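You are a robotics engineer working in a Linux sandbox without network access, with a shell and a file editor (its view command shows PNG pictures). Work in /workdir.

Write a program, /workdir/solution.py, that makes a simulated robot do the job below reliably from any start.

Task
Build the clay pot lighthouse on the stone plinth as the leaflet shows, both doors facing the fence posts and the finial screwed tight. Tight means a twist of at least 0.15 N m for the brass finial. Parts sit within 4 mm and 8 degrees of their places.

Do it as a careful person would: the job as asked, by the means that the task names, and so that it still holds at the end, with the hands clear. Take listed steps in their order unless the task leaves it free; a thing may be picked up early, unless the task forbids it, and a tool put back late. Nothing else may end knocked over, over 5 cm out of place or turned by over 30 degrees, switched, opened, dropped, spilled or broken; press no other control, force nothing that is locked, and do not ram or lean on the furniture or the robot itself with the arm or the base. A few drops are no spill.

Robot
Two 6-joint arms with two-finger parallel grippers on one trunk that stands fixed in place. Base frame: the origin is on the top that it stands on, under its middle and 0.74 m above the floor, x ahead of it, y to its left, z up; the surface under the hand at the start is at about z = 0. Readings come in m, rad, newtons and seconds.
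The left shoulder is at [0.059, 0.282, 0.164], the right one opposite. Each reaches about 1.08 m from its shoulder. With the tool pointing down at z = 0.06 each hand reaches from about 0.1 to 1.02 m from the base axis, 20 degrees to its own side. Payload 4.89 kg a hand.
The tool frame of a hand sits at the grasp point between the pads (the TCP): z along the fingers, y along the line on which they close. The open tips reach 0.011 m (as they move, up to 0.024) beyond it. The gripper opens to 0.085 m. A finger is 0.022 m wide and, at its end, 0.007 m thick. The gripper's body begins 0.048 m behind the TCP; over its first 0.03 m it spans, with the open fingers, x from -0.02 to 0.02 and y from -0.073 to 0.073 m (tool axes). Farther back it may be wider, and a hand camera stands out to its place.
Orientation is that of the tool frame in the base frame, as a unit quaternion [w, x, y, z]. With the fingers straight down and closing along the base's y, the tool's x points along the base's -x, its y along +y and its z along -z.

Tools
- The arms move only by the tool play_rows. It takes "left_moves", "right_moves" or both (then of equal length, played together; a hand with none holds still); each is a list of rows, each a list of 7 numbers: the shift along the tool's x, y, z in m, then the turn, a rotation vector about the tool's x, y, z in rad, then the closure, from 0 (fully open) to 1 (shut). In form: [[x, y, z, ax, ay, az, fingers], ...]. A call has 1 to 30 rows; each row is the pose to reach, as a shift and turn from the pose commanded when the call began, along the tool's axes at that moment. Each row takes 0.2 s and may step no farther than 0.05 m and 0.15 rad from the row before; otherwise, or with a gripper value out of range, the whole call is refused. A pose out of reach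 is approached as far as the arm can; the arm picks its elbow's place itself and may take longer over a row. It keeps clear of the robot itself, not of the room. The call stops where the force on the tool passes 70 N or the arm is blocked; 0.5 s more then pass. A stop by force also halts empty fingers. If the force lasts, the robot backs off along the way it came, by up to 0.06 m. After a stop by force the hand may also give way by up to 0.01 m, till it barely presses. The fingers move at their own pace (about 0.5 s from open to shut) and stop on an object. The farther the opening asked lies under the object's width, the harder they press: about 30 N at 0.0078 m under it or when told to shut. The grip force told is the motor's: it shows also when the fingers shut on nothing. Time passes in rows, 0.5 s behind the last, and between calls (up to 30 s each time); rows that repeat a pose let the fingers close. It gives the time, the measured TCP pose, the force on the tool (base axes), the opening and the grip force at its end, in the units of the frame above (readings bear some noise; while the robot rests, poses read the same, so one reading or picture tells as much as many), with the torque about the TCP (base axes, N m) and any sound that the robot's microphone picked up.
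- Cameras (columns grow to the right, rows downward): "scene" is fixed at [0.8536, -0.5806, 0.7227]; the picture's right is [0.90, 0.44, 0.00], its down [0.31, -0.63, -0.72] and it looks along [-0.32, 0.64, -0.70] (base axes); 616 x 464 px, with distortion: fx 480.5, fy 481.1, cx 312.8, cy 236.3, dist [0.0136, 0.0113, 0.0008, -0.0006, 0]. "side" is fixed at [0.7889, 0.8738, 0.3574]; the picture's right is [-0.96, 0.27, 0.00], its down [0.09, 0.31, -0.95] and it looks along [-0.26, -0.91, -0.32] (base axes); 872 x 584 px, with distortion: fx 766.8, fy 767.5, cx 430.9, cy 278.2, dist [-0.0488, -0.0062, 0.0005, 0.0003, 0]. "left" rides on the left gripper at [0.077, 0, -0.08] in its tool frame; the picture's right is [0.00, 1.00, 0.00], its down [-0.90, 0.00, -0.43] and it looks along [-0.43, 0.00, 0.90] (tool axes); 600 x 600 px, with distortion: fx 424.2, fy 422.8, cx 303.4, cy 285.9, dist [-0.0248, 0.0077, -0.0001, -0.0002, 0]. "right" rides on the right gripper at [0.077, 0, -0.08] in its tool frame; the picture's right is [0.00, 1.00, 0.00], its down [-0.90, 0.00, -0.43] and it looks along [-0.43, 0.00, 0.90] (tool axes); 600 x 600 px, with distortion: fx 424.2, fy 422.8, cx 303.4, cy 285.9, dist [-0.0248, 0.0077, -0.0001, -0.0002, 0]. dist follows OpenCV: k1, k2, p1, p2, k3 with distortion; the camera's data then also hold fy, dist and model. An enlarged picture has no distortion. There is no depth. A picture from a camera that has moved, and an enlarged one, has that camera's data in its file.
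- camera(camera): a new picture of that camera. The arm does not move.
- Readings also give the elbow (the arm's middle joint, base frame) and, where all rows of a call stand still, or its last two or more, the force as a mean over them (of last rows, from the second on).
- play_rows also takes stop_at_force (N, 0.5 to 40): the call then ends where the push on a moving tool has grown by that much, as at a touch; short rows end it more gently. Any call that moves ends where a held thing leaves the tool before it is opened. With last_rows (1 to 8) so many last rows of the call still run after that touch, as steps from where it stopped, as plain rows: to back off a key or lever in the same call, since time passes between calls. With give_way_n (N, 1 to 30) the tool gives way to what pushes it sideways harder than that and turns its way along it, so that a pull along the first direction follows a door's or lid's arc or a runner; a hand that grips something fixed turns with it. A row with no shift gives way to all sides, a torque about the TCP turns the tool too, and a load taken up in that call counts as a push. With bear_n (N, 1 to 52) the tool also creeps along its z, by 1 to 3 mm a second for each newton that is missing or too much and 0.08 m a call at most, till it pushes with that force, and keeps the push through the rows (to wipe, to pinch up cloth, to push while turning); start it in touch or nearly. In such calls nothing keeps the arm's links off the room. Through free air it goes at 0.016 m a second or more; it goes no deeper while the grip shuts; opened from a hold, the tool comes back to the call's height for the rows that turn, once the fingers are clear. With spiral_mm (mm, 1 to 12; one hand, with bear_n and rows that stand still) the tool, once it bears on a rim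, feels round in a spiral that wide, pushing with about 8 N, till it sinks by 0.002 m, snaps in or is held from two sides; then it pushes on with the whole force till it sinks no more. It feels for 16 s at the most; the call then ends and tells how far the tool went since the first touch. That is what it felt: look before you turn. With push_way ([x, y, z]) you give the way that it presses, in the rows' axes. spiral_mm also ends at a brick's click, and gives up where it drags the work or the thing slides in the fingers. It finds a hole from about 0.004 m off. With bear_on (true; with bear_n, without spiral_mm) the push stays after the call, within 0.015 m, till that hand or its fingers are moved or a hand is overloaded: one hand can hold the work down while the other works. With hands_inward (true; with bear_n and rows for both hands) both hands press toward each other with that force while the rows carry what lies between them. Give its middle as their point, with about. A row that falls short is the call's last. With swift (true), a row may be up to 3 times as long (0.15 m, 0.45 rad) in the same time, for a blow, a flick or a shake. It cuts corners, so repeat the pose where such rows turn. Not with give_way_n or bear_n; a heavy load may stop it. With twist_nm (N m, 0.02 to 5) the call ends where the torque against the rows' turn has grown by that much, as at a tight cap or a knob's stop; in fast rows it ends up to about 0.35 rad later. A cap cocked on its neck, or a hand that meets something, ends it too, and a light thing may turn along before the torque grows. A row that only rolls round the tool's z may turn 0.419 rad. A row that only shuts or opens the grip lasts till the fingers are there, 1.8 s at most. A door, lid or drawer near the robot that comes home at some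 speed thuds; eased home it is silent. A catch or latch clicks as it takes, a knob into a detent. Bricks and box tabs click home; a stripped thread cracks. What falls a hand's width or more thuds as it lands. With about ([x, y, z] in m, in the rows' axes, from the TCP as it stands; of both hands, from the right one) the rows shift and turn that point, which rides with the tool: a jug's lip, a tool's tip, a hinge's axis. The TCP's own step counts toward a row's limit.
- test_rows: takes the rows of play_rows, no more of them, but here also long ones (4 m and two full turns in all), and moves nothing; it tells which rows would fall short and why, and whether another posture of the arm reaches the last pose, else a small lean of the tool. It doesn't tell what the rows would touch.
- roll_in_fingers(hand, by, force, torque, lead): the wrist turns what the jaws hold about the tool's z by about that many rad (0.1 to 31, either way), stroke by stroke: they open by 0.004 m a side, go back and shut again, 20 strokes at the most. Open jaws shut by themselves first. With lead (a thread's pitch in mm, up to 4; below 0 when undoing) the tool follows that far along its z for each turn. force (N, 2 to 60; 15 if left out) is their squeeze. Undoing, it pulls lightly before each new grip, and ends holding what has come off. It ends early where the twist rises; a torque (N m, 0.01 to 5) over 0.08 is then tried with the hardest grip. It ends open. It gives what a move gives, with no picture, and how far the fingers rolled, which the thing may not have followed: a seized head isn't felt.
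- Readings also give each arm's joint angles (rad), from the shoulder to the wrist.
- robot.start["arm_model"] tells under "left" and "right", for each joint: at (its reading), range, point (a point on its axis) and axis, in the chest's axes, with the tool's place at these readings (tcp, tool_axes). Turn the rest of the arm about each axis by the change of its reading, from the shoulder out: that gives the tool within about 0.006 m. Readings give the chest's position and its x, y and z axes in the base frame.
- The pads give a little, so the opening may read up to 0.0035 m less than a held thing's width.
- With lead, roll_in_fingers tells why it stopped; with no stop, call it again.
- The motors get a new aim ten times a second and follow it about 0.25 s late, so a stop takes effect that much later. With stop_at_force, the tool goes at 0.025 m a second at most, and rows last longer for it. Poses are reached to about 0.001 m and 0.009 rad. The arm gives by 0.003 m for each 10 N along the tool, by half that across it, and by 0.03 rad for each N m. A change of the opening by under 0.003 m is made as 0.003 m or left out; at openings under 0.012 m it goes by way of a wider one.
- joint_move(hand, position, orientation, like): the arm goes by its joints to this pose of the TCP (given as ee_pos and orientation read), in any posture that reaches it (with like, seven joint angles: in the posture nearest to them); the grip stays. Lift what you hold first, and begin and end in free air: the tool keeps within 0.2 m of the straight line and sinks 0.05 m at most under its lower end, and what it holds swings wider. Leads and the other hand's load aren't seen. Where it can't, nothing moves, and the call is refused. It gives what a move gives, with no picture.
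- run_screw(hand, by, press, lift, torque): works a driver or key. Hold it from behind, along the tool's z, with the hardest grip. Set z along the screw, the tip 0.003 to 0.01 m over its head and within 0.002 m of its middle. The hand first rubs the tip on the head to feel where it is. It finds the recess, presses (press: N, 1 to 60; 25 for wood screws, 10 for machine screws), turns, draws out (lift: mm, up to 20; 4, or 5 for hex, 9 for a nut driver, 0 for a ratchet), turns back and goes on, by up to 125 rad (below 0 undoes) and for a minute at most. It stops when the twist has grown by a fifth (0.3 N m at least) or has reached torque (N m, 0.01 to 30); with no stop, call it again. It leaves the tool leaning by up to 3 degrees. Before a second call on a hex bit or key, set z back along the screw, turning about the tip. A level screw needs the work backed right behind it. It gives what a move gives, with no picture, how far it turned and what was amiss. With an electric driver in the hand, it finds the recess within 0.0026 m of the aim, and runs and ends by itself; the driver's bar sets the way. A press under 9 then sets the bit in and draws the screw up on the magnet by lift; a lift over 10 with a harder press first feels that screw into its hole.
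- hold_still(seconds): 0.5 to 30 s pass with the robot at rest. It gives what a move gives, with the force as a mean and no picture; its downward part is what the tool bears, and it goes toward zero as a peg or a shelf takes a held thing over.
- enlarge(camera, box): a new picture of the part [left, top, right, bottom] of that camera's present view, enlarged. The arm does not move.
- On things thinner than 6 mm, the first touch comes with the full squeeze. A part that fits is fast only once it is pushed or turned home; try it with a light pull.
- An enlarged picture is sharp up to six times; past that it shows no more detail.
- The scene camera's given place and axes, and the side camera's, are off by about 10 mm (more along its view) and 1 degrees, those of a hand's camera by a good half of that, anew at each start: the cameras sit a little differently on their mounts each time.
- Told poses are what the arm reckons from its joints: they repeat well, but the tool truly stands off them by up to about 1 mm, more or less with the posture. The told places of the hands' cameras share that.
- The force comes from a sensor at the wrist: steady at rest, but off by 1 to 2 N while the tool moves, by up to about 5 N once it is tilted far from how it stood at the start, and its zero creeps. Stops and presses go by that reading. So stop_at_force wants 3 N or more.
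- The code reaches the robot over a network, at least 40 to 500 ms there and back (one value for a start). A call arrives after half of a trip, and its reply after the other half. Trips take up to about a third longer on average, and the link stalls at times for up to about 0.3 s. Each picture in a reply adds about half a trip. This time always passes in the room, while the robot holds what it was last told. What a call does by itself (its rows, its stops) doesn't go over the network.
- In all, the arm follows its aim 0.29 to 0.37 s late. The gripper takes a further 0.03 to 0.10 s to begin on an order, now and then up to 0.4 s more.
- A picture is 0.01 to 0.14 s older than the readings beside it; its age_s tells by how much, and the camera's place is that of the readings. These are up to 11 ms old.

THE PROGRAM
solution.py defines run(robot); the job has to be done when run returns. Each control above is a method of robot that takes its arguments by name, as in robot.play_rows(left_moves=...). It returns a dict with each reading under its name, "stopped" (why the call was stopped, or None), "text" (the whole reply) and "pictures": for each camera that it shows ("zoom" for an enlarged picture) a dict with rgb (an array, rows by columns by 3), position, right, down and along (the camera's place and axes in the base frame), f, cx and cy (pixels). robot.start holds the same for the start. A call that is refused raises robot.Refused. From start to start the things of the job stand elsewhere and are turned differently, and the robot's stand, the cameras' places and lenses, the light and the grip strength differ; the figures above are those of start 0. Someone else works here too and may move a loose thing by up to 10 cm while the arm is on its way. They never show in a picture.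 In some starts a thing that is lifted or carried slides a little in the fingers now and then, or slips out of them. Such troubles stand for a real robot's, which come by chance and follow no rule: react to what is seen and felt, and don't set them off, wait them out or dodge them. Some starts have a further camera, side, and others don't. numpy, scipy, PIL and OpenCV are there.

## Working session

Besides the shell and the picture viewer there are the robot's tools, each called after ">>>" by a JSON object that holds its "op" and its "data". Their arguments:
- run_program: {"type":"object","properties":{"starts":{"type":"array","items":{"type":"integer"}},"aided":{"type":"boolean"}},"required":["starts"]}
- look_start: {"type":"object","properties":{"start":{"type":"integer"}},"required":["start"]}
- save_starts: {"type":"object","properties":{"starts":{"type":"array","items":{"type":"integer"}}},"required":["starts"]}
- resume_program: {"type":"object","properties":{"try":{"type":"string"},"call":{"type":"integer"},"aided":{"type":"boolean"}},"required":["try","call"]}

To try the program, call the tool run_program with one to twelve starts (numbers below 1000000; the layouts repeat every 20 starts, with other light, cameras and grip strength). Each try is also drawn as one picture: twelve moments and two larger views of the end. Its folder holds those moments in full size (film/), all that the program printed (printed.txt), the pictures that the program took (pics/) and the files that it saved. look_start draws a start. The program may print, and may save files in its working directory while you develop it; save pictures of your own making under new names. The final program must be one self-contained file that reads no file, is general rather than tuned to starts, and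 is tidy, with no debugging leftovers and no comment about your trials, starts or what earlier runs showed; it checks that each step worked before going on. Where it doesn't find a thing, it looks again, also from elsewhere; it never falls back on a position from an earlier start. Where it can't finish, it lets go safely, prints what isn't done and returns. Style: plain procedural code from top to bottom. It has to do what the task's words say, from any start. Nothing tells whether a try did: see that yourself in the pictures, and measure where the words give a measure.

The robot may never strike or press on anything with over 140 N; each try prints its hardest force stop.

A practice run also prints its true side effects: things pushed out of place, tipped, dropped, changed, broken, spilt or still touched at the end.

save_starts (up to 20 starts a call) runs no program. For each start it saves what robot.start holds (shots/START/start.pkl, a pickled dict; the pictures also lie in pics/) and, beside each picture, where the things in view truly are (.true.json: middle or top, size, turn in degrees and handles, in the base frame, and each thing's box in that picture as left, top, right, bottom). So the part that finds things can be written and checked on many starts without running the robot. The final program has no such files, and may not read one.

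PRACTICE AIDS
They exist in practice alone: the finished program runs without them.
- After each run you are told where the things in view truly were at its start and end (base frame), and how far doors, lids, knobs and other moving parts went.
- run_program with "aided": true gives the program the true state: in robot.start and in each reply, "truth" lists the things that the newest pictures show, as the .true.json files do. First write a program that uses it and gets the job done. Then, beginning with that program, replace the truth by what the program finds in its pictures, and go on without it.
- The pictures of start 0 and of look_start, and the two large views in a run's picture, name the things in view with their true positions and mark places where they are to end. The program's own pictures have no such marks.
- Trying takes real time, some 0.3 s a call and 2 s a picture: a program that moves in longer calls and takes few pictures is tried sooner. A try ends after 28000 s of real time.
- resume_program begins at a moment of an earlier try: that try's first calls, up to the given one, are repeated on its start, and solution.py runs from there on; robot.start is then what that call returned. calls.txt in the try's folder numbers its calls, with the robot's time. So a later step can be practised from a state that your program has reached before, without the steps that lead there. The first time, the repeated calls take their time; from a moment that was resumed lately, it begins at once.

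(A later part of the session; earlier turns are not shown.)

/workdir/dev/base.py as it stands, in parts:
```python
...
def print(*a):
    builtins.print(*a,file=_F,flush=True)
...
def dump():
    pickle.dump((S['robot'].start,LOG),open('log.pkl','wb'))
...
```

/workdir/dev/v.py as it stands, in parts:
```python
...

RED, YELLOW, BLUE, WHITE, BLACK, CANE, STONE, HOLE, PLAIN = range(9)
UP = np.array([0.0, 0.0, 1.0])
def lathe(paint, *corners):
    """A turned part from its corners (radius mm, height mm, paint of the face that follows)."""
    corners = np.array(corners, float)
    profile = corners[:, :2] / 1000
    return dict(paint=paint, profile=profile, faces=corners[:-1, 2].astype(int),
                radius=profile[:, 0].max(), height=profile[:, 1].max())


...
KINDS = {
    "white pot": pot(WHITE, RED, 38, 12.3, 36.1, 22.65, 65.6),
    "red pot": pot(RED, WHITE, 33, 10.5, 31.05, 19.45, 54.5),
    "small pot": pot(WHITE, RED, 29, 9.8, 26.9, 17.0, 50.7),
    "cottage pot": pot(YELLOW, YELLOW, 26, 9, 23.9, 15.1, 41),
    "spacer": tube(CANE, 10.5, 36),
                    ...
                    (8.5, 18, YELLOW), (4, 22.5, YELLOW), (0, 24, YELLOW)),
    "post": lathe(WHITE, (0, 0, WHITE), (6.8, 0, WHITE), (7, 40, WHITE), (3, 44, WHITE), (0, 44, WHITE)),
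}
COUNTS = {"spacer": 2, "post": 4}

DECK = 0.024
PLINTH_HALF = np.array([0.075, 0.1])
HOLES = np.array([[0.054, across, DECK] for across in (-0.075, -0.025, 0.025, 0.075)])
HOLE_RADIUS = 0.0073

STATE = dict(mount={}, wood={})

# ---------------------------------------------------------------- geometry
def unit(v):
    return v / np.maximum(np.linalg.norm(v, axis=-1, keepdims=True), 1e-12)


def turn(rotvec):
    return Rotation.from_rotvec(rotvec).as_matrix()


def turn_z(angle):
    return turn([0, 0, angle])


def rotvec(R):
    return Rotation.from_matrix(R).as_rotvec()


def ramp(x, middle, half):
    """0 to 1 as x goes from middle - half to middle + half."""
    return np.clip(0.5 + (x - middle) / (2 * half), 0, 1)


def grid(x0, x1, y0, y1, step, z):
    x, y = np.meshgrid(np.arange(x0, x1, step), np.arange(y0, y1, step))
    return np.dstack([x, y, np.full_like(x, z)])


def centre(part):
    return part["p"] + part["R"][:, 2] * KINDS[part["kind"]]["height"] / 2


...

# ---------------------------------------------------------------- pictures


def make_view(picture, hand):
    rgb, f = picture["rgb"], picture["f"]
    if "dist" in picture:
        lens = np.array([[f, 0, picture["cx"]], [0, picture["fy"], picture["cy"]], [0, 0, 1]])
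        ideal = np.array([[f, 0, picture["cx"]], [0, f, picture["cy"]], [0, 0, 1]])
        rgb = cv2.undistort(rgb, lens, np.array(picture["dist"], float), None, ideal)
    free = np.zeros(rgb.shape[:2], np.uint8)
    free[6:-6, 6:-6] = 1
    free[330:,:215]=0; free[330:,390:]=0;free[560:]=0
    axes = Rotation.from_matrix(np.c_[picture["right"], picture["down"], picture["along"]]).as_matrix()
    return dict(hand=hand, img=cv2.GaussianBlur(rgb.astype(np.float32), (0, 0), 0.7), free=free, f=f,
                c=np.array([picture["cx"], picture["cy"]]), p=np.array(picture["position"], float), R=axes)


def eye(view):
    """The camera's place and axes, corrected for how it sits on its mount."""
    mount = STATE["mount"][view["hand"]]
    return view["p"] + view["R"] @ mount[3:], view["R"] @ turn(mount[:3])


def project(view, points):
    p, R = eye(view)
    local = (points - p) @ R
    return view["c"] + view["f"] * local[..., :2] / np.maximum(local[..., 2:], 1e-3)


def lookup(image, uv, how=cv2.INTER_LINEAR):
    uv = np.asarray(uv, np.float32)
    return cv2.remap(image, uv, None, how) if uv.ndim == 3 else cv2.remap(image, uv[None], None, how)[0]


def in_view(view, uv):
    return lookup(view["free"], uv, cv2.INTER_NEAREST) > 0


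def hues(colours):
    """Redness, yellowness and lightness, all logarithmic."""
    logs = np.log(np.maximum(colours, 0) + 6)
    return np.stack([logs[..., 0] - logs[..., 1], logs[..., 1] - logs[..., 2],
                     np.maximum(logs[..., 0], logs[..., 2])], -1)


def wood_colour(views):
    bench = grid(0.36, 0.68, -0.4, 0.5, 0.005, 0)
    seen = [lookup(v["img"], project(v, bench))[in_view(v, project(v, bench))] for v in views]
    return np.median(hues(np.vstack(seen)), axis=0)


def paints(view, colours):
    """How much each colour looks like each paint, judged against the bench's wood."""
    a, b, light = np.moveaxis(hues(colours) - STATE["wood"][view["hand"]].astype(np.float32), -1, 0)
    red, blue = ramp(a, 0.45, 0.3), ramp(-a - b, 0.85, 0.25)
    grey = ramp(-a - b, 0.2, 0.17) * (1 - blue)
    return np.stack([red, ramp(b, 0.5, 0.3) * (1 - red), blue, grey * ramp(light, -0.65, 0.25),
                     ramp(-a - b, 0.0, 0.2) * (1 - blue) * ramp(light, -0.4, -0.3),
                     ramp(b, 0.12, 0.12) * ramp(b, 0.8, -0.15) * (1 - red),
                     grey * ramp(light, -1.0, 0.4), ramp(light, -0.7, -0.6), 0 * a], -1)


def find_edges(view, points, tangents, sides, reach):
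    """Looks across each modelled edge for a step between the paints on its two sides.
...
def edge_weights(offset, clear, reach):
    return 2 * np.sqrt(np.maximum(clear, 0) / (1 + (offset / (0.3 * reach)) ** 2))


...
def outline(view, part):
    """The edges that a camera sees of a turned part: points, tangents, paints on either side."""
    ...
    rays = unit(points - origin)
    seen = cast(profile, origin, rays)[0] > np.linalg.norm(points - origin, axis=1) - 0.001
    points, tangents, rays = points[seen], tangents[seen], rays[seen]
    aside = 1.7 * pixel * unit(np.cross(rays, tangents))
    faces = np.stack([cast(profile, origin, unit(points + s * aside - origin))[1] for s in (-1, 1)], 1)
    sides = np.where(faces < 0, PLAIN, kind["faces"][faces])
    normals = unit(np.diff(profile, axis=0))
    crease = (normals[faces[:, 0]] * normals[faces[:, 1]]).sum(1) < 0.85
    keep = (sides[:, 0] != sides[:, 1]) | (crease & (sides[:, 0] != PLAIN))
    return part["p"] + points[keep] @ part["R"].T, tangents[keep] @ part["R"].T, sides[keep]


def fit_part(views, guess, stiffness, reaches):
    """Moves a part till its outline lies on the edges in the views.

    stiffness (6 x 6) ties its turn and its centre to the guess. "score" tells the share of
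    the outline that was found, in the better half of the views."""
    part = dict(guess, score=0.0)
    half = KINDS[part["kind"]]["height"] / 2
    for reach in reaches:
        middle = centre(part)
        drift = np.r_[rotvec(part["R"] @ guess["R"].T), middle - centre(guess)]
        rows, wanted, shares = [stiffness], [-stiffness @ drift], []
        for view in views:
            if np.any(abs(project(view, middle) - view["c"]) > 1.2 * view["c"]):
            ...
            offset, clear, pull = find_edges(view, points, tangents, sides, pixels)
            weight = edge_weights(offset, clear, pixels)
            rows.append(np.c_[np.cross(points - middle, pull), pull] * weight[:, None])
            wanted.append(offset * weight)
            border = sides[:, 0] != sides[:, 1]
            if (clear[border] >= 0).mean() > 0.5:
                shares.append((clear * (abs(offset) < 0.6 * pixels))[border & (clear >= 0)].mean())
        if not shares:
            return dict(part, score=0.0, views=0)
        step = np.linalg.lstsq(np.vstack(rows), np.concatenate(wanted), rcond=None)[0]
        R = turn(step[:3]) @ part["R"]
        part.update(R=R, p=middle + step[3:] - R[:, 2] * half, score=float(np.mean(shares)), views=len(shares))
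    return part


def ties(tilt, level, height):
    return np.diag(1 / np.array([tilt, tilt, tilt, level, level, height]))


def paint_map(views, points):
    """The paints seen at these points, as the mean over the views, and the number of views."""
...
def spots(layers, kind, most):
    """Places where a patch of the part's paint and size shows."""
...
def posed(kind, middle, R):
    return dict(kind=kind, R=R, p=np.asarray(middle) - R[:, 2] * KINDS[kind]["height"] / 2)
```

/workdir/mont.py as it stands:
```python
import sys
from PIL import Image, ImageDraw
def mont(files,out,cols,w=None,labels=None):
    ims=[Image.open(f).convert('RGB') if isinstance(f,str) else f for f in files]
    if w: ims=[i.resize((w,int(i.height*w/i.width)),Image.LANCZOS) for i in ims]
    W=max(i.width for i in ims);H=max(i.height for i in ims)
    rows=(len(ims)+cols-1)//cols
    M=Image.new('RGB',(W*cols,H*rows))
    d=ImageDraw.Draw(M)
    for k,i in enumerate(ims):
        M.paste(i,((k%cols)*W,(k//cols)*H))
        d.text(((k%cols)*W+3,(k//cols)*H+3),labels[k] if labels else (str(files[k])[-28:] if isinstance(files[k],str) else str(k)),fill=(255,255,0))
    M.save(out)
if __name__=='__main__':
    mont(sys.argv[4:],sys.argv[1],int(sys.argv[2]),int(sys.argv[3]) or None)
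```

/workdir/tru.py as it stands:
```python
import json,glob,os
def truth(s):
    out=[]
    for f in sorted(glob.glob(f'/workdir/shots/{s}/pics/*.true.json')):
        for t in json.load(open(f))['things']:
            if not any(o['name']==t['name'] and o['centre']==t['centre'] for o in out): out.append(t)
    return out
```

View /workdir/pics/t.png

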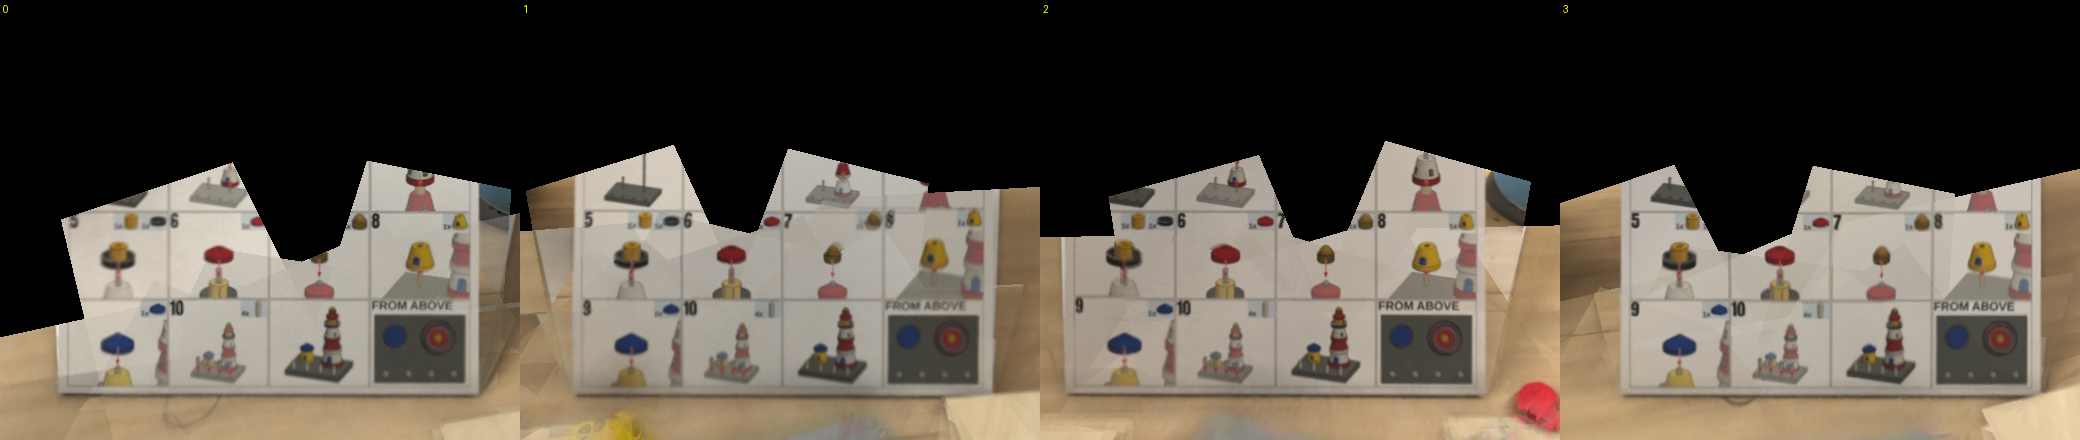

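View /workdir/pics/t2.png

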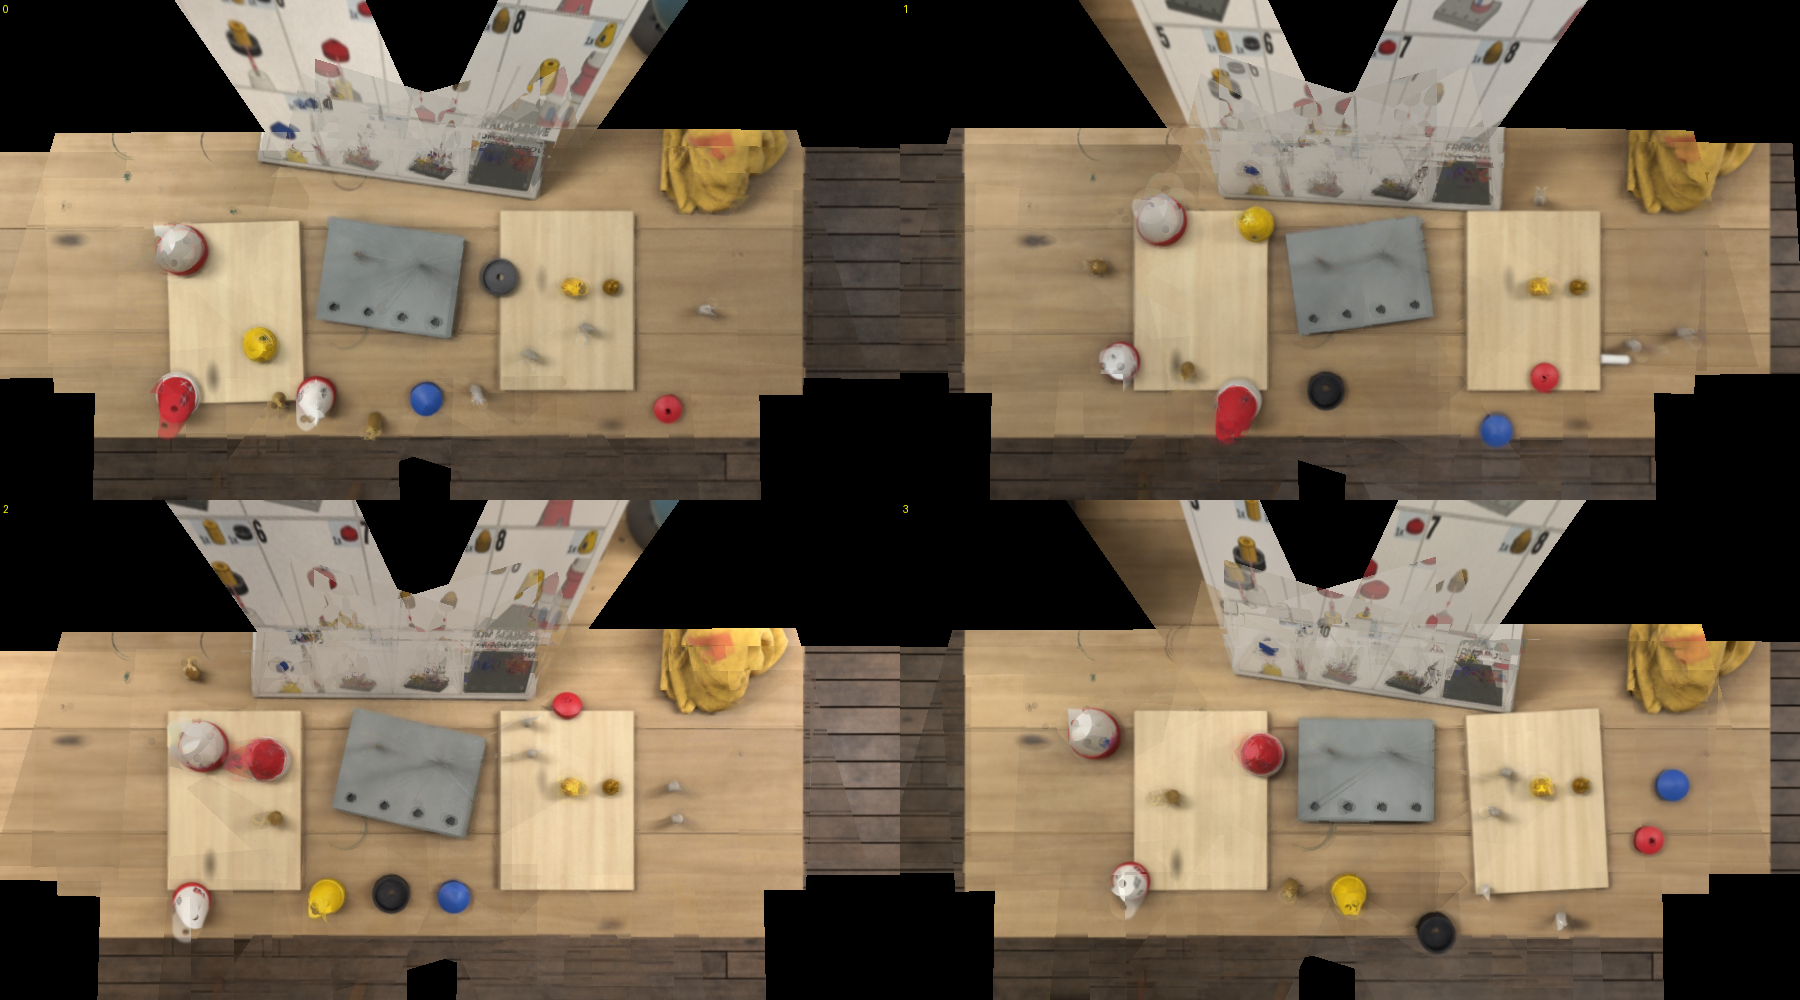

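```bash
cd /workdir; python3 - <<'E'
s=open('dev/v.py').read()
s=s.replace("RED, YELLOW, BLUE, WHITE, BLACK, CANE, STONE, HOLE, PLAIN = range(9)","RED, YELLOW, BLUE, WHITE, BLACK, CANE, STONE, HOLE, STEEL, PLAIN = range(10)")
s=s.replace('''(3, 44, WHITE), (0, 44, WHITE)),
}
COUNTS = {"spacer": 2, "post": 4}

DECK = 0.024
''','''(3, 44, WHITE), (0, 44, WHITE)),
    "rod": lathe(STEEL, (4, 22, STEEL), (4, 223, STEEL), (3.2, 224, STEEL), (0, 224, STEEL)),
    "dowel": lathe(CANE, (4, 22, CANE), (4, 73, CANE), (2, 75, CANE), (0, 75, CANE)),
}
ORDER = ["white pot", "spacer", "red pot", "spacer", "small pot", "saucer", "bead", "lantern roof", "finial",
         "cottage pot", "cottage roof", "post", "post", "post", "post"]

# The plinth's own x runs from the rod toward the fence.
DECK = 0.022
ROD, DOWEL = np.array([-0.025, 0.04, 0.0]), np.array([-0.028, -0.055, 0.0])
''')
s=s.replace('''STATE = dict(mount={}, wood={})
''','''BOARD_HALF, BOARD_TOP = np.array([0.135, 0.1]), 0.009
LEAFLET_HALF, LEAFLET_LENGTH, LEAFLET_LEAN = 0.211, 0.31, np.radians(30)

CAMERA_PLACE = np.array([0.077, 0, -0.08])
CAMERA_AXES = np.array([[0, -0.9028, -0.43], [1, 0, 0], [0, -0.43, 0.9028]])
OPEN = 0.085

STATE = dict(mount={}, wood={}, plinth={})
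''')
a=s.index('def make_view'); b=s.index('def eye')
s=s[:a]+'''def make_view(picture, hand, tcp, width):
    rgb, f = picture["rgb"], picture["f"]
    if "dist" in picture:
        lens = np.array([[f, 0, picture["cx"]], [0, picture["fy"], picture["cy"]], [0, 0, 1]])
        ideal = np.array([[f, 0, picture["cx"]], [0, f, picture["cy"]], [0, 0, 1]])
        rgb = cv2.undistort(rgb, lens, np.array(picture["dist"], float), None, ideal)
    axes = Rotation.from_matrix(np.c_[picture["right"], picture["down"], picture["along"]]).as_matrix()
    tool = Rotation.from_matrix(axes @ CAMERA_AXES.T).as_matrix()
    view = dict(hand=hand, img=cv2.GaussianBlur(rgb.astype(np.float32), (0, 0), 0.7), f=f,
                c=np.array([picture["cx"], picture["cy"]]), p=tcp + tool @ CAMERA_PLACE, R=axes,
                tool=(tcp, tool), width=width)
    mask_fingers(view)
    return view


def mask_fingers(view):
    free = np.zeros(view["img"].shape[:2], np.uint8)
    free[6:-6, 6:-6] = 1
    balls = finger_balls(view["width"])
    middles = view["tool"][0] + balls[:, :3] @ view["tool"][1].T
    p, R = eye(view)
    for uv, depth, radius in zip(project(view, middles), (middles - p) @ R[:, 2], balls[:, 3]):
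        cv2.circle(free, tuple(int(c) for c in uv), int(1.15 * view["f"] * radius / depth), 0, -1)
    view["free"] = free


'''+s[b:]
s=s.replace("ramp(light, -0.7, -0.6), 0 * a], -1)","ramp(light, -0.7, -0.6), 0 * a + 1, 0 * a], -1)")
s=s.replace('''    keep = (sides[:, 0] != sides[:, 1]) | (crease & (sides[:, 0] != PLAIN))
''','''    keep = (sides[:, 0] != sides[:, 1]) | (crease & (sides[:, 0] != PLAIN))
    sides[(sides == STEEL).any(1)] = STEEL
''')
s=s.replace('''# ---------------------------------------------------------------- pictures
''','''def tip_reach(width):
    """How far the finger tips stand beyond the TCP at this opening."""
    return np.sqrt(0.0575 ** 2 - (width / 2 - 0.0055) ** 2) - 0.033


def chain(start, end, count):
    return np.linspace(np.array(start, float), np.array(end, float), count)


def finger_balls(width):
    """Balls (x, y, z, radius; tool frame) that fill the fingers and their linkages."""
    y, tip = width / 2, tip_reach(width)
    knuckle, swing = tip - 0.0445, 0.68 - 9.4 * width
    crank = (0.0306 + 0.0317 * np.cos(swing), -0.0835 + 0.0317 * np.sin(swing))
    balls = [chain((x, y + 0.004, tip - 0.004, 0.0046), (x, y + 0.004, tip - 0.034, 0.0046), 6)
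             for x in (-0.007, 0, 0.007)]
    for x in (-0.006, 0.006):
        balls.append(chain((x, y + 0.009, knuckle + 0.02, 0.006), (x, y + 0.02, knuckle - 0.004, 0.011), 4))
        balls.append(chain((x, y + 0.024, knuckle - 0.012, 0.01), (x, *crank, 0.011), 4))
    for x in (-0.012, 0, 0.012):
        balls.append(chain((x, y + 0.008, knuckle, 0.008), (x, 0.013, -0.0775, 0.008), 6))
    balls = np.vstack(balls)
    return np.vstack([balls, balls * [1, -1, 1, 1]])


# ---------------------------------------------------------------- pictures
''')
s=s.replace('''            return dict(part, score=0.0, views=0)
''','''            return dict(part, score=0.0, views=0)
        best = sorted(shares)[(len(shares) - 1) // 3:]
''').replace("score=float(np.mean(shares))","score=float(np.mean(best))").replace("in the better half of the views","leaving out the worst views")
s+='''

def rest_poses(kind):
    """Axes and centre height of a part that lies on its side or stands on its head."""
    shape = KINDS[kind]
    if shape["height"] < 1.2 * shape["radius"]:
        return [(turn([np.pi, 0, 0]), shape["height"] / 2)] if kind == "saucer" else [
            (turn_z(a) @ turn([0, np.pi - 0.5, 0]), 0.55 * shape["height"]) for a in np.arange(4) * np.pi / 2]
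    slope = 0.27 if "pot" in kind else 0.0
    return [(turn_z(a) @ turn([0, np.pi / 2 + slope, 0]), shape["radius"] - slope * shape["height"] / 2)
            for a in np.arange(12) * np.pi / 6]


def best_fit(views, kind, point, fallen):
    """The best pose of such a part about this point, standing or else fallen over."""
    wide, narrow = (0.012, 0.008, 0.005), (0.004, 0.003, 0.002, 0.002)
    poses = rest_poses(kind) if fallen else [(np.eye(3), KINDS[kind]["height"] / 2)]
    tries = [fit_part(views, posed(kind, [*point[:2], height + 0.004], R), ties(0.1, 0.01, 0.003), wide)
             for R, height in poses]
    tries = sorted(tries, key=lambda part: -part["score"])[:3]
    return max((fit_part(views, part, ties(0.1, 0.01, 0.003), narrow) for part in tries),
               key=lambda part: part["score"])


def apart(one, other):
    room = KINDS[one["kind"]]["radius"] + KINDS[other["kind"]]["radius"]
    return np.linalg.norm(centre(one) - centre(other)) > 0.85 * room


def find_parts(views, wanted, known, area):
    """Finds parts of the wanted kinds (a list) within an area, apart from the known ones."""
    layers = [(points, paint_map(views, points)[0]) for points in
              (grid(*area, 0.002, z) for z in (0.008, 0.02, 0.035))]
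    places = {kind: [point for point in spots(layers, KINDS[kind], wanted.count(kind) + 12)
                     if not on_furniture(point)] for kind in set(wanted)}
    found, fits = [], []
    for fallen, least in ((False, 0.62), (True, 0.5)):
        for kind, points in places.items():
            missing = wanted.count(kind) - sum(part["kind"] == kind for part in found)
            points = [point for point in points
                      if all(np.hypot(*(point - centre(part))[:2]) > KINDS[part["kind"]]["radius"] + 0.003
                             for part in known + found)]
            if missing:
                fits += [best_fit(views, kind, point, fallen) for point in points[:missing + 3]]
        for part in sorted(fits, key=lambda part: -part["score"]):
            if (part["score"] > least and all(apart(part, other) for other in known + found)
                    and sum(other["kind"] == part["kind"] for other in found) < wanted.count(part["kind"])):
                found.append(part)
    return found


# ---------------------------------------------------------------- the plinth and the bench


def match_rectangle(points, level, half, band, yaws, dots=None):
    """Where a rectangle best stands out from its surroundings in a top view: score, middle, yaw."""
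    step, size = points[0, 1, 0] - points[0, 0, 0], np.hypot(*half) + band
    size = np.ceil(size / step) * step
    patch = grid(-size, size + step / 2, -size, size + step / 2, step, DECK)
    best = (-np.inf,)
    for yaw in yaws:
        local = patch @ turn_z(yaw)
        out = (abs(local[..., :2]) - half).max(-1)
        inner, outer = (out < 0) & (out > -band), (out > 0) & (out < band)
        score = cv2.filter2D(level, -1, inner / inner.sum() - outer / outer.sum(), borderType=0)
        if dots is not None:
            holes = np.linalg.norm(local[:, :, None] - HOLES, axis=-1).min(-1) < 0.004
            score += cv2.filter2D(dots, -1, holes / holes.sum(), borderType=0)
        k = np.unravel_index(score.argmax(), score.shape)
        best = max(best, (float(score[k]), tuple(points[k]), yaw))
    return best[0], np.array(best[1]), best[2]


def spot_plinth(view):
    """The grey slab with its row of four holes, roughly, in one view."""
    points = grid(0.15, 0.85, -0.4, 0.5, 0.003, DECK)
    uv = project(view, points)
    colours, seen = lookup(view["img"], uv), in_view(view, uv)
    light = hues(colours)[..., 2]
    dark = np.clip(cv2.medianBlur((light * 40).astype(np.uint8), 13) / 40 - light, 0, 0.6)
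    dark = cv2.dilate(cv2.GaussianBlur(dark * seen, (0, 0), 1.2), np.ones((3, 3)))
    grey = (paints(view, colours)[..., STONE] - 0.5) * seen
    return match_rectangle(points, grey.astype(float), PLINTH_HALF, 0.02, np.radians(np.arange(0, 360, 4)), dark)


def plinth_outline(view, plinth):
    corners = np.c_[np.array([[1, 1], [-1, 1], [-1, -1], [1, -1], [1, 1]]) * PLINTH_HALF, np.full(5, DECK)]
    angle = np.arange(16) * np.pi / 8
    ring = np.c_[np.cos(angle), np.sin(angle), 0 * angle]
    points = [np.linspace(a, b, 32)[1:-1] for a, b in zip(corners, corners[1:])]
    tangents = [np.tile(unit(b - a), (30, 1)) for a, b in zip(corners, corners[1:])]
    points = np.vstack(points + [hole + HOLE_RADIUS * ring for hole in HOLES])
    tangents = np.vstack(tangents + [np.cross(ring, UP)] * 4)
    sides = np.array([[STONE, PLAIN]] * 120 + [[STONE, HOLE]] * 64)
    pieces = [(plinth["p"] + points @ plinth["R"].T, tangents @ plinth["R"].T, sides)]
    pieces += [outline(view, peg) for peg in pegs(plinth)]
    return [np.vstack(piece) for piece in zip(*pieces)]


def pegs(plinth):
    return [dict(kind=kind, p=plinth["p"] + plinth["R"] @ place, R=plinth["R"])
            for kind, place in (("rod", ROD), ("dowel", DOWEL))]


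def fit_plinth(views, plinth, reaches, with_mount=False):
    """Moves the plinth, and if asked the camera on its mount, till the edges agree in all views."""
    hand = views[0]["hand"]
    give = np.array([0.012] * 3 + [0.008] * 3) if with_mount else np.full(6, 1e-7)
    for reach in reaches:
        rows = [np.diag(np.r_[1 / give, 20, 20, 1]), ]
        wanted, shares = [np.r_[-with_mount * STATE["mount"][hand] / give, 0, 0, 0]], []
        for view in views:
            p, R = eye(view)
            points, tangents, sides = plinth_outline(view, plinth)
            offset, clear, pull = find_edges(view, points, tangents, sides, reach)
            weight = edge_weights(offset, clear, reach)
            rows.append(np.c_[-np.cross(points - p, pull) @ R, -pull @ R, pull[:, :2],
                              np.cross(points - plinth["p"], pull)[:, 2]] * weight[:, None])
            wanted.append(offset * weight)
            shares.append((clear * (abs(offset) < 0.6 * reach))[(clear >= 0) & (sides[:, 0] == STONE)])
        step = np.linalg.lstsq(np.vstack(rows), np.concatenate(wanted), rcond=None)[0]
        STATE["mount"][hand] = STATE["mount"][hand] + step[:6]
        shares = np.concatenate(shares)
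        plinth = dict(p=plinth["p"] + [*step[6:8], 0], R=turn_z(step[8]) @ plinth["R"],
                      score=shares.sum() / max(len(shares), 40))
    return plinth


def calibrate(views):
    """Learns how a hand's camera sits on its mount from its views of the plinth; gives the plinth."""
    hand = views[0]["hand"]
    sightings = [(view, *spot_plinth(view)) for view in views]
    sightings = [(view, score, project(view, middle), middle, yaw) for view, score, middle, yaw in sightings
                 if score > 0.85]
    if len(sightings) < 3:
        return None

    def misses(x):
        STATE["mount"][hand] = x[:6]
        pixels = [project(view, np.r_[x[6:], DECK]) - uv for view, _, uv, _, _ in sightings]
        return np.r_[np.concatenate(pixels) / 3, x[:3] / 0.012, x[3:6] / 0.008]

    middle, yaw = max(sightings, key=lambda sighting: sighting[1])[3:]
    x = least_squares(misses, np.r_[np.zeros(6), middle[:2]], loss="soft_l1", x_scale=0.01).x
    STATE["mount"][hand] = x[:6]
    plinth = dict(p=np.r_[x[6:], 0], R=turn_z(yaw))
    for reaches in ((14, 10, 7), (5, 4, 3, 2, 2)):
        for view in views:
            mask_fingers(view)
        plinth = fit_plinth(views, plinth, reaches, with_mount=True)
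    return plinth if plinth["score"] > 0.5 else None


def map_bench(views, plinth):
    """Finds the leaflet's stand, the boards, the rag and the bare wood."""
    points = grid(0.1, 0.85, -0.6, 0.75, 0.003, 0.006)
    likeness, count = paint_map(views, points)
    shades = []
    for view in views:
        uv = project(view, points)
        shade = hues(lookup(view["img"], uv)) - STATE["wood"][view["hand"]]
        shades.append(np.where(in_view(view, uv)[..., None], shade, np.nan))
    shade = np.nan_to_num(np.ma.median(np.ma.masked_invalid(shades), axis=0).filled(-2.0))
    wood = (abs(shade[..., 0]) < 0.13) & (abs(shade[..., 1]) < 0.13) & (shade[..., 2] > -0.55)
    light = np.where(wood, np.clip(shade[..., 2], -0.25, 0.5), -0.05)
    boards = []
    for _ in range(2):
        score, middle, yaw = match_rectangle(points, light, BOARD_HALF, 0.008, np.radians(np.arange(-12, 13)))
        boards.append(dict(p=middle, R=turn_z(yaw), half=BOARD_HALF, top=BOARD_TOP, score=score))
        light[(abs((points - middle) @ turn_z(yaw))[..., :2] < BOARD_HALF + 0.012).all(-1)] = 0
    rag = cv2.morphologyEx((likeness[..., YELLOW] + likeness[..., RED] > 0.5).astype(np.uint8), cv2.MORPH_OPEN,
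                           cv2.getStructuringElement(cv2.MORPH_ELLIPSE, (27, 27)))
    rag = points[::2, ::2][cv2.dilate(rag, np.ones((5, 5)))[::2, ::2] > 0]
    STATE.update(boards=boards, rag=rag, bench=points, bare=wood, leaflet=find_leaflet(views, plinth))


def find_leaflet(views, plinth):
    """The middle of the stand's lower front edge: pale paper behind it, wood before and beside it."""
    def sheet(across, up):
        return np.array([[-u * np.sin(LEAFLET_LEAN), a, u * np.cos(LEAFLET_LEAN)] for a in across for u in up])

    span, rise = np.linspace(-0.2, 0.2, 15), np.linspace(0.012, 0.1, 8)
    inside = np.vstack([sheet(span, (0.009, 0.014)), sheet((-0.207, -0.203, 0.203, 0.207), rise)])
    outside = np.vstack([sheet(span, (0.003, -0.002)), sheet((-0.222, -0.217, 0.217, 0.222), rise)])
    best = dict(score=-np.inf)
    places = grid(0.2, 0.45, plinth["p"][1] - 0.12, plinth["p"][1] + 0.12, 0.005, 0).reshape(-1, 1, 3)
    for yaw in np.radians(np.arange(-16, 17, 2)):
        score = sum(sign * paint_map(views, places + probe @ turn_z(yaw).T)[0][..., STONE].mean(1)
                    for sign, probe in ((1, inside), (-1, outside)))
        if score.max() > best["score"]:
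            best = dict(score=score.max(), p=places[score.argmax(), 0], R=turn_z(yaw))
    return best


def on_furniture(point):
    local = (point - STATE["leaflet"]["p"]) @ STATE["leaflet"]["R"]
    return (local[0] < 0 and abs(local[1]) < LEAFLET_HALF) or (
        len(STATE["rag"]) > 0 and np.hypot(*(STATE["rag"] - point)[:, :2].T).min() < 0.005)
'''
open('dev/v.py','w').write(s)
E
cat > dev/t_det.py <<'E'
import sys,pickle,time,os; sys.path.insert(0,'dev')
from v import *
from tru import truth
from PIL import Image
from mont import mont
np.set_printoptions(precision=1,suppress=True,linewidth=200)
NAME={'white tower pot':'white pot','red tower pot':'red pot','small tower pot':'small pot','cottage pot':'cottage pot','cane spacer':'spacer','lantern bead':'bead','gallery saucer':'saucer','lantern roof':'lantern roof','cottage roof':'cottage roof','brass finial':'finial','fence post':'post'}
def load(s,redo=False):
    st,L=pickle.load(open(f'runs/008_start{s}/log.pkl','rb'))
    fn=f'dev/state{s}.pkl'; cached=os.path.exists(fn) and not redo
    STATE['mount']=dict(left=np.zeros(6),right=np.zeros(6))
    if cached: STATE.update(pickle.load(open(fn,'rb')))
    V=[make_view(p,p['hand'],p['tool'][0],p['width']) for p in L]
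    if not cached:
        t=time.time()
        for h in('right','left'):
            U=[v for v in V if v['hand']==h]
            STATE['wood'][h]=wood_colour(U); STATE['plinth'][h]=calibrate(U[1:])
        t1=time.time()
        map_bench(V[:4]+V[7:11],STATE['plinth']['right']); pickle.dump(STATE,open(fn,'wb'))
        print('times %.1f %.1f'%(t1-t,time.time()-t1),end=' ')
    return V,[dict(t,kind=NAME[t['name']]) for t in truth(s) if t['name'] in NAME]
if __name__=='__main__':
  C2=pickle.load(open('dev/cal2.pkl','rb')); ims=[]
  for s in map(int,sys.argv[1:]):
    V,T=load(s,True); V=V[:4]+V[7:11]; t0=time.time()
    print('start',s,[(h,round(STATE['plinth'][h]['score'],2),(STATE['plinth'][h]['p']-C2[s,h][2]['p'])[:2]*1000,(STATE['mount'][h]-C2[s,h][0])*1000) for h in('right','left')])
    print('   leaflet %.2f'%STATE['leaflet']['score'],STATE['leaflet']['p']*1000,np.degrees(rotvec(STATE['leaflet']['R'])[2]).round(),'boards',[(round(b['score'],2),b['p'][:2]*1000,np.degrees(rotvec(b['R'])[2]).round().item()) for b in STATE['boards']],len(STATE['rag']))
    F=find_parts(V,ORDER,[],(0.15,0.8,-0.56,0.7)); o=''
    for P in F:
        t=min([t for t in T if t['kind']==P['kind']],key=lambda t:np.linalg.norm(centre(P)-t['centre']))
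        e=np.linalg.norm(centre(P)-t['centre'])*1000; tl=np.degrees(np.arccos(P['R'][2,2]))
        if e>2.5 or abs(tl-t['tilt'])>3 or P['score']<0.62: o+=' | %s %.2f/%d e%.1f t%.0f/%d'%(P['kind'],P['score'],P['views'],e,tl,t['tilt'])
    print('  ',len(F),o,'missing',[k for k in set(ORDER) if ORDER.count(k)>sum(P['kind']==k for P in F)],'%.1f'%(time.time()-t0))
    ims.append(Image.fromarray((STATE['bare'].T*255).astype(np.uint8)))
  mont(ims,'pics/t.png',4)
E
python3 dev/t_det.py 1 6 7 8 9 12 13 14 15 17 19 2>&1 | sed 's/array//g'
```

```text
times 9.1 3.4 start 1 [('right', np.float32(0.98), ([-0.5, -0.6]), ([-2.3, -1. , -0.6,  0.6, -0.9,  0.1])), ('left', np.float32(0.99), ([ 0.8, -0.6]), ([-3.5, -0.3,  0.4,  0.1, -1.3, -0.3]))]
   leaflet 0.39 [320.   -4.4   0. ] -8.0 boards [(0.26, ([502., 249.]), 0.0), (0.24, ([ 517., -249.]), 2.0)] 0
   15  | red pot 0.59/4 e1.5 t11/13 | saucer 0.57/5 e2.9 t12/19 missing [] 4.3
times 9.0 3.5 start 6 [('right', np.float32(0.99), ([ 1.2, -0.1]), ([-2.1, -0.8, -1.4,  0.6, -0.9,  0.4])), ('left', np.float32(0.96), ([ 0.3, -0.2]), ([-0.3, -1.4,  0.9,  0.5,  0.2, -0.1]))]
   leaflet 0.41 [335.  23.   0.] -4.0 boards [(0.27, ([ 502., -249.]), -1.0), (0.26, ([502., 249.]), 0.0)] 0
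   12  | finial 0.91/4 e0.8 t3/0 | post 0.64/4 e24.2 t7/90 | white pot 0.60/4 e1.5 t7/8 missing ['spacer', 'red pot'] 8.5
times 9.2 3.4 start 7 [('right', np.float32(0.99), ([0.6, 0.9]), ([-2.9,  0.5, -1.4,  0. , -1.1, -0.3])), ('left', np.float32(0.96), ([-0.1, -0.5]), ([ 0.4, -0. ,  0.5,  0.3,  0.7, -0.9]))]
   leaflet 0.34 [355.   83.3   0. ] -4.0 boards [(0.3, ([499., 351.]), 0.0), (0.23, ([ 502., -150.]), 0.0)] 0
   15  | post 0.83/4 e2.0 t80/90 | red pot 0.51/5 e2.7 t9/11 missing [] 5.5
times 8.9 3.5 start 8 [('right', np.float32(0.98), ([0.1, 0. ]), ([ 0.3,  0.2, -0.4,  0.1,  0.2, -0.1])), ('left', np.float32(0.96), ([ 0. , -0.4]), ([-0.4, -1.7, -0.8,  0.9, -0.1, -0.1]))]
   leaflet 0.43 [325.   25.9   0. ] -4.0 boards [(0.31, ([499., 300.]), 0.0), (0.29, ([ 493., -204.]), 3.0)] 0
   14  | cottage roof 0.99/4 e0.5 t4/0 | white pot 0.60/4 e1.0 t7/8 | red pot 0.52/6 e1.1 t1/0 missing ['post'] 8.7
times 9.3 3.5 start 9 [('right', np.float32(0.99), ([0.2, 0.2]), ([-0.9,  0.9, -0.5, -0.5, -0.2, -0.1])), ('left', np.float32(0.95), ([-0.4,  0. ]), ([-1.2,  0.1,  1.3, -0.2,  0.2, -1.5]))]
   leaflet 0.35 [350.  -11.2   0. ] 0.0 boards [(0.3, ([502., 249.]), 0.0), (0.26, ([ 499., -249.]), -1.0)] 0
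   14  | red pot 0.51/4 e1.3 t1/0 missing ['spacer'] 5.4
times 9.2 3.7 start 12 [('right', np.float32(0.99), ([-1.5, -0.6]), ([-1.3,  2.4,  1.4, -1.2, -2.8,  0.3])), ('left', np.float32(0.98), ([ 0.1, -0.5]), ([-1.1, -0. ,  0.7, -0.2, -0.4,  0.1]))]
   leaflet 0.40 [320.   23.1   0. ] 0.0 boards [(0.3, ([499., 249.]), 0.0), (0.26, ([ 487., -246.]), 1.0)] 0
   13  | cottage pot 0.84/4 e2.8 t0/0 | white pot 0.59/4 e2.0 t0/0 | spacer 0.51/3 e1.3 t3/0 missing ['post', 'red pot'] 9.4
times 9.3 3.7 start 13 [('right', np.float32(0.99), ([ 0.5, -0.8]), ([-1. ,  1.4, -0.3, -0.5, -0.1, -0.4])), ('left', np.float32(0.97), ([ 0.1, -0.8]), ([ 1.7, -0.3, -1.4,  0.4,  0.2,  1.4]))]
   leaflet 0.41 [340.   54.2   0. ] -8.0 boards [(0.33, ([502., 288.]), -2.0), (0.32, ([ 508., -189.]), 1.0)] 0
   14  | red pot 0.54/4 e2.3 t1/0 missing ['white pot'] 7.4
times 9.3 3.6 start 14 [('right', np.float32(0.99), ([-0.4, -0.4]), ([ 0. , -0.4,  0.2,  0.1,  0.1, -0.1])), ('left', np.float32(0.97), ([1.1, 0.2]), ([-0.5,  0.3,  0.1, -0.2, -0.2,  3.9]))]
   leaflet 0.38 [335.   -1.9   0. ] -2.0 boards [(0.29, ([ 502., -246.]), -1.0), (0.27, ([496., 255.]), 3.0)] 0
   14  | cottage pot 0.71/1 e6.2 t17/0 | red pot 0.50/4 e2.0 t1/0 missing ['spacer'] 5.6
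times 9.4 3.8 start 15 [('right', np.float32(1.0), ([-0. , -0.8]), ([ 1.2,  1.4,  1.7, -0.8,  0.3,  0.3])), ('left', np.float32(0.98), ([ 0.1, -0.1]), ([ 1.2, -1. ,  0.4,  0.4,  0.6,  0.3]))]
   leaflet 0.38 [340.  101.1   0. ] -8.0 boards [(0.31, ([502., 354.]), 3.0), (0.25, ([ 499., -150.]), -1.0)] 0
   14  missing ['red pot'] 3.9
times 9.2 3.4 start 17 [('right', np.float32(0.98), ([0.1, 0.2]), ([-0.8,  1.9, -0.3, -0.7,  0.1, -0.7])), ('left', np.float32(0.98), ([0.6, 0.1]), ([-1.2, -0.6,  1.3,  0. , -0.3, -0.1]))]
   leaflet 0.38 [335.   30.5   0. ] 2.0 boards [(0.31, ([502., 300.]), 0.0), (0.27, ([ 529., -198.]), 3.0)] 0
   15  | saucer 0.84/3 e2.1 t4/0 | red pot 0.57/5 e2.2 t1/0 missing [] 4.6
times 9.8 3.5 start 19 [('right', np.float32(0.99), ([-0.6, -0.6]), ([ 1.6, -0.7, -1.3,  0.3,  0.8,  0.3])), ('left', np.float32(0.97), ([ 0.1, -0.6]), ([ 2.7, -2.2, -1.4,  1.2,  1. ,  0.8]))]
   leaflet 0.41 [340.   52.6   0. ] -8.0 boards [(0.31, ([520., 285.]), 0.0), (0.29, ([ 496., -174.]), 1.0)] 0
   15  | post 0.94/1 e6.5 t6/0 | post 0.87/3 e3.0 t83/90 | red pot 0.51/5 e0.8 t1/0 missing [] 6.0
```

```bash
cd /workdir; cat > dev/show.py <<'E'
from PIL import Image
def show(M,v,P,size=None,out=300,reach=2):
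    np,cv2=M.np,M.cv2
    K=M.KINDS[P['kind']]; c=M.project(v,M.centre(P)); 
    if size is None: size=int(2.3*np.hypot(K['radius'],K['height']/2)*v['f']/np.linalg.norm(M.centre(P)-v['p']))+8
    z=out/size; A=np.array([[z,0,out/2-z*c[0]],[0,z,out/2-z*c[1]]])
    im=cv2.warpAffine(v['img'],A,(out,out),flags=cv2.INTER_CUBIC).clip(0,255).astype(np.uint8)
    X,T,S=M.outline(v,P); off,cl,g=M.find_edges(v,X,T,S,reach)
    for u,o,k,s in zip(M.project(v,X),off,cl,S):
        col=(90,90,90) if k<0 else ((0,255,0) if k>0.6 and abs(o)<0.6*reach else (255,160,0) if k>0.6 else (255,0,255)) if s[0]!=s[1] else ((0,255,255) if k>0.3 and abs(o)<0.6*reach else (0,0,255))
        cv2.circle(im,tuple(int(round(x*8)) for x in A@[*u,1]),10,col,-1,cv2.LINE_AA,3)
    return Image.fromarray(im)
E
cat > /tmp/a.py <<'E'
import sys; sys.path.insert(0,'dev')
from t_det import *
import v as M
from show import show
ims=[];lab=[]
for s,name,k in ((12,'red pot',0),(6,'red pot',0),(13,'white pot',0),(1,'saucer',0),(6,'spacer',0),(9,'spacer',0),(14,'spacer',0),(14,'spacer',1)):
    V,T=load(s); V=V[:4]+V[7:11]
    t=[t for t in T if t['kind']==name][k]
    P=best_fit(V,name,np.array(t['centre']),False); print(s,name,t['centre'],t['tilt'],P['score'],P['views'],(centre(P)-t['centre'])*1000)
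    U=[v for v in V if in_view(v,project(v,centre(P))[None])[0]]
    for v in (U*3)[:3]: ims.append(show(M,v,P))
mont(ims,'pics/t.png',6)
E
python3 - < /tmp/a.py
```

```text
12 red pot [0.611, -0.259, 0.037] 0 0.44555822014808655 4 [-0.9  0.1  0.3]
6 red pot [0.553, -0.185, 0.037] 0 0.41645655035972595 4 [0.7 0.5 1. ]
13 white pot [0.291, -0.268, 0.033] 0 0.5009033679962158 3 [-0.2 -0.9  0.9]
1 saucer [0.465, 0.148, 0.016] 19 0.5629864931106567 5 [ 1.1  0.5 -3.5]
6 spacer [0.294, -0.307, 0.018] 0 0.5392908453941345 3 [ 0.4 -1.  -2.6]
9 spacer [0.526, -0.187, 0.027] 0 0.9292489886283875 4 [0.4 0.4 0.2]
14 spacer [0.404, -0.326, 0.027] 0 0.9316207766532898 4 [-0.6 -0.2  0.4]
14 spacer [0.325, -0.282, 0.018] 0 0.8466809391975403 4 [ 0.4 -0.1  1.4]
```

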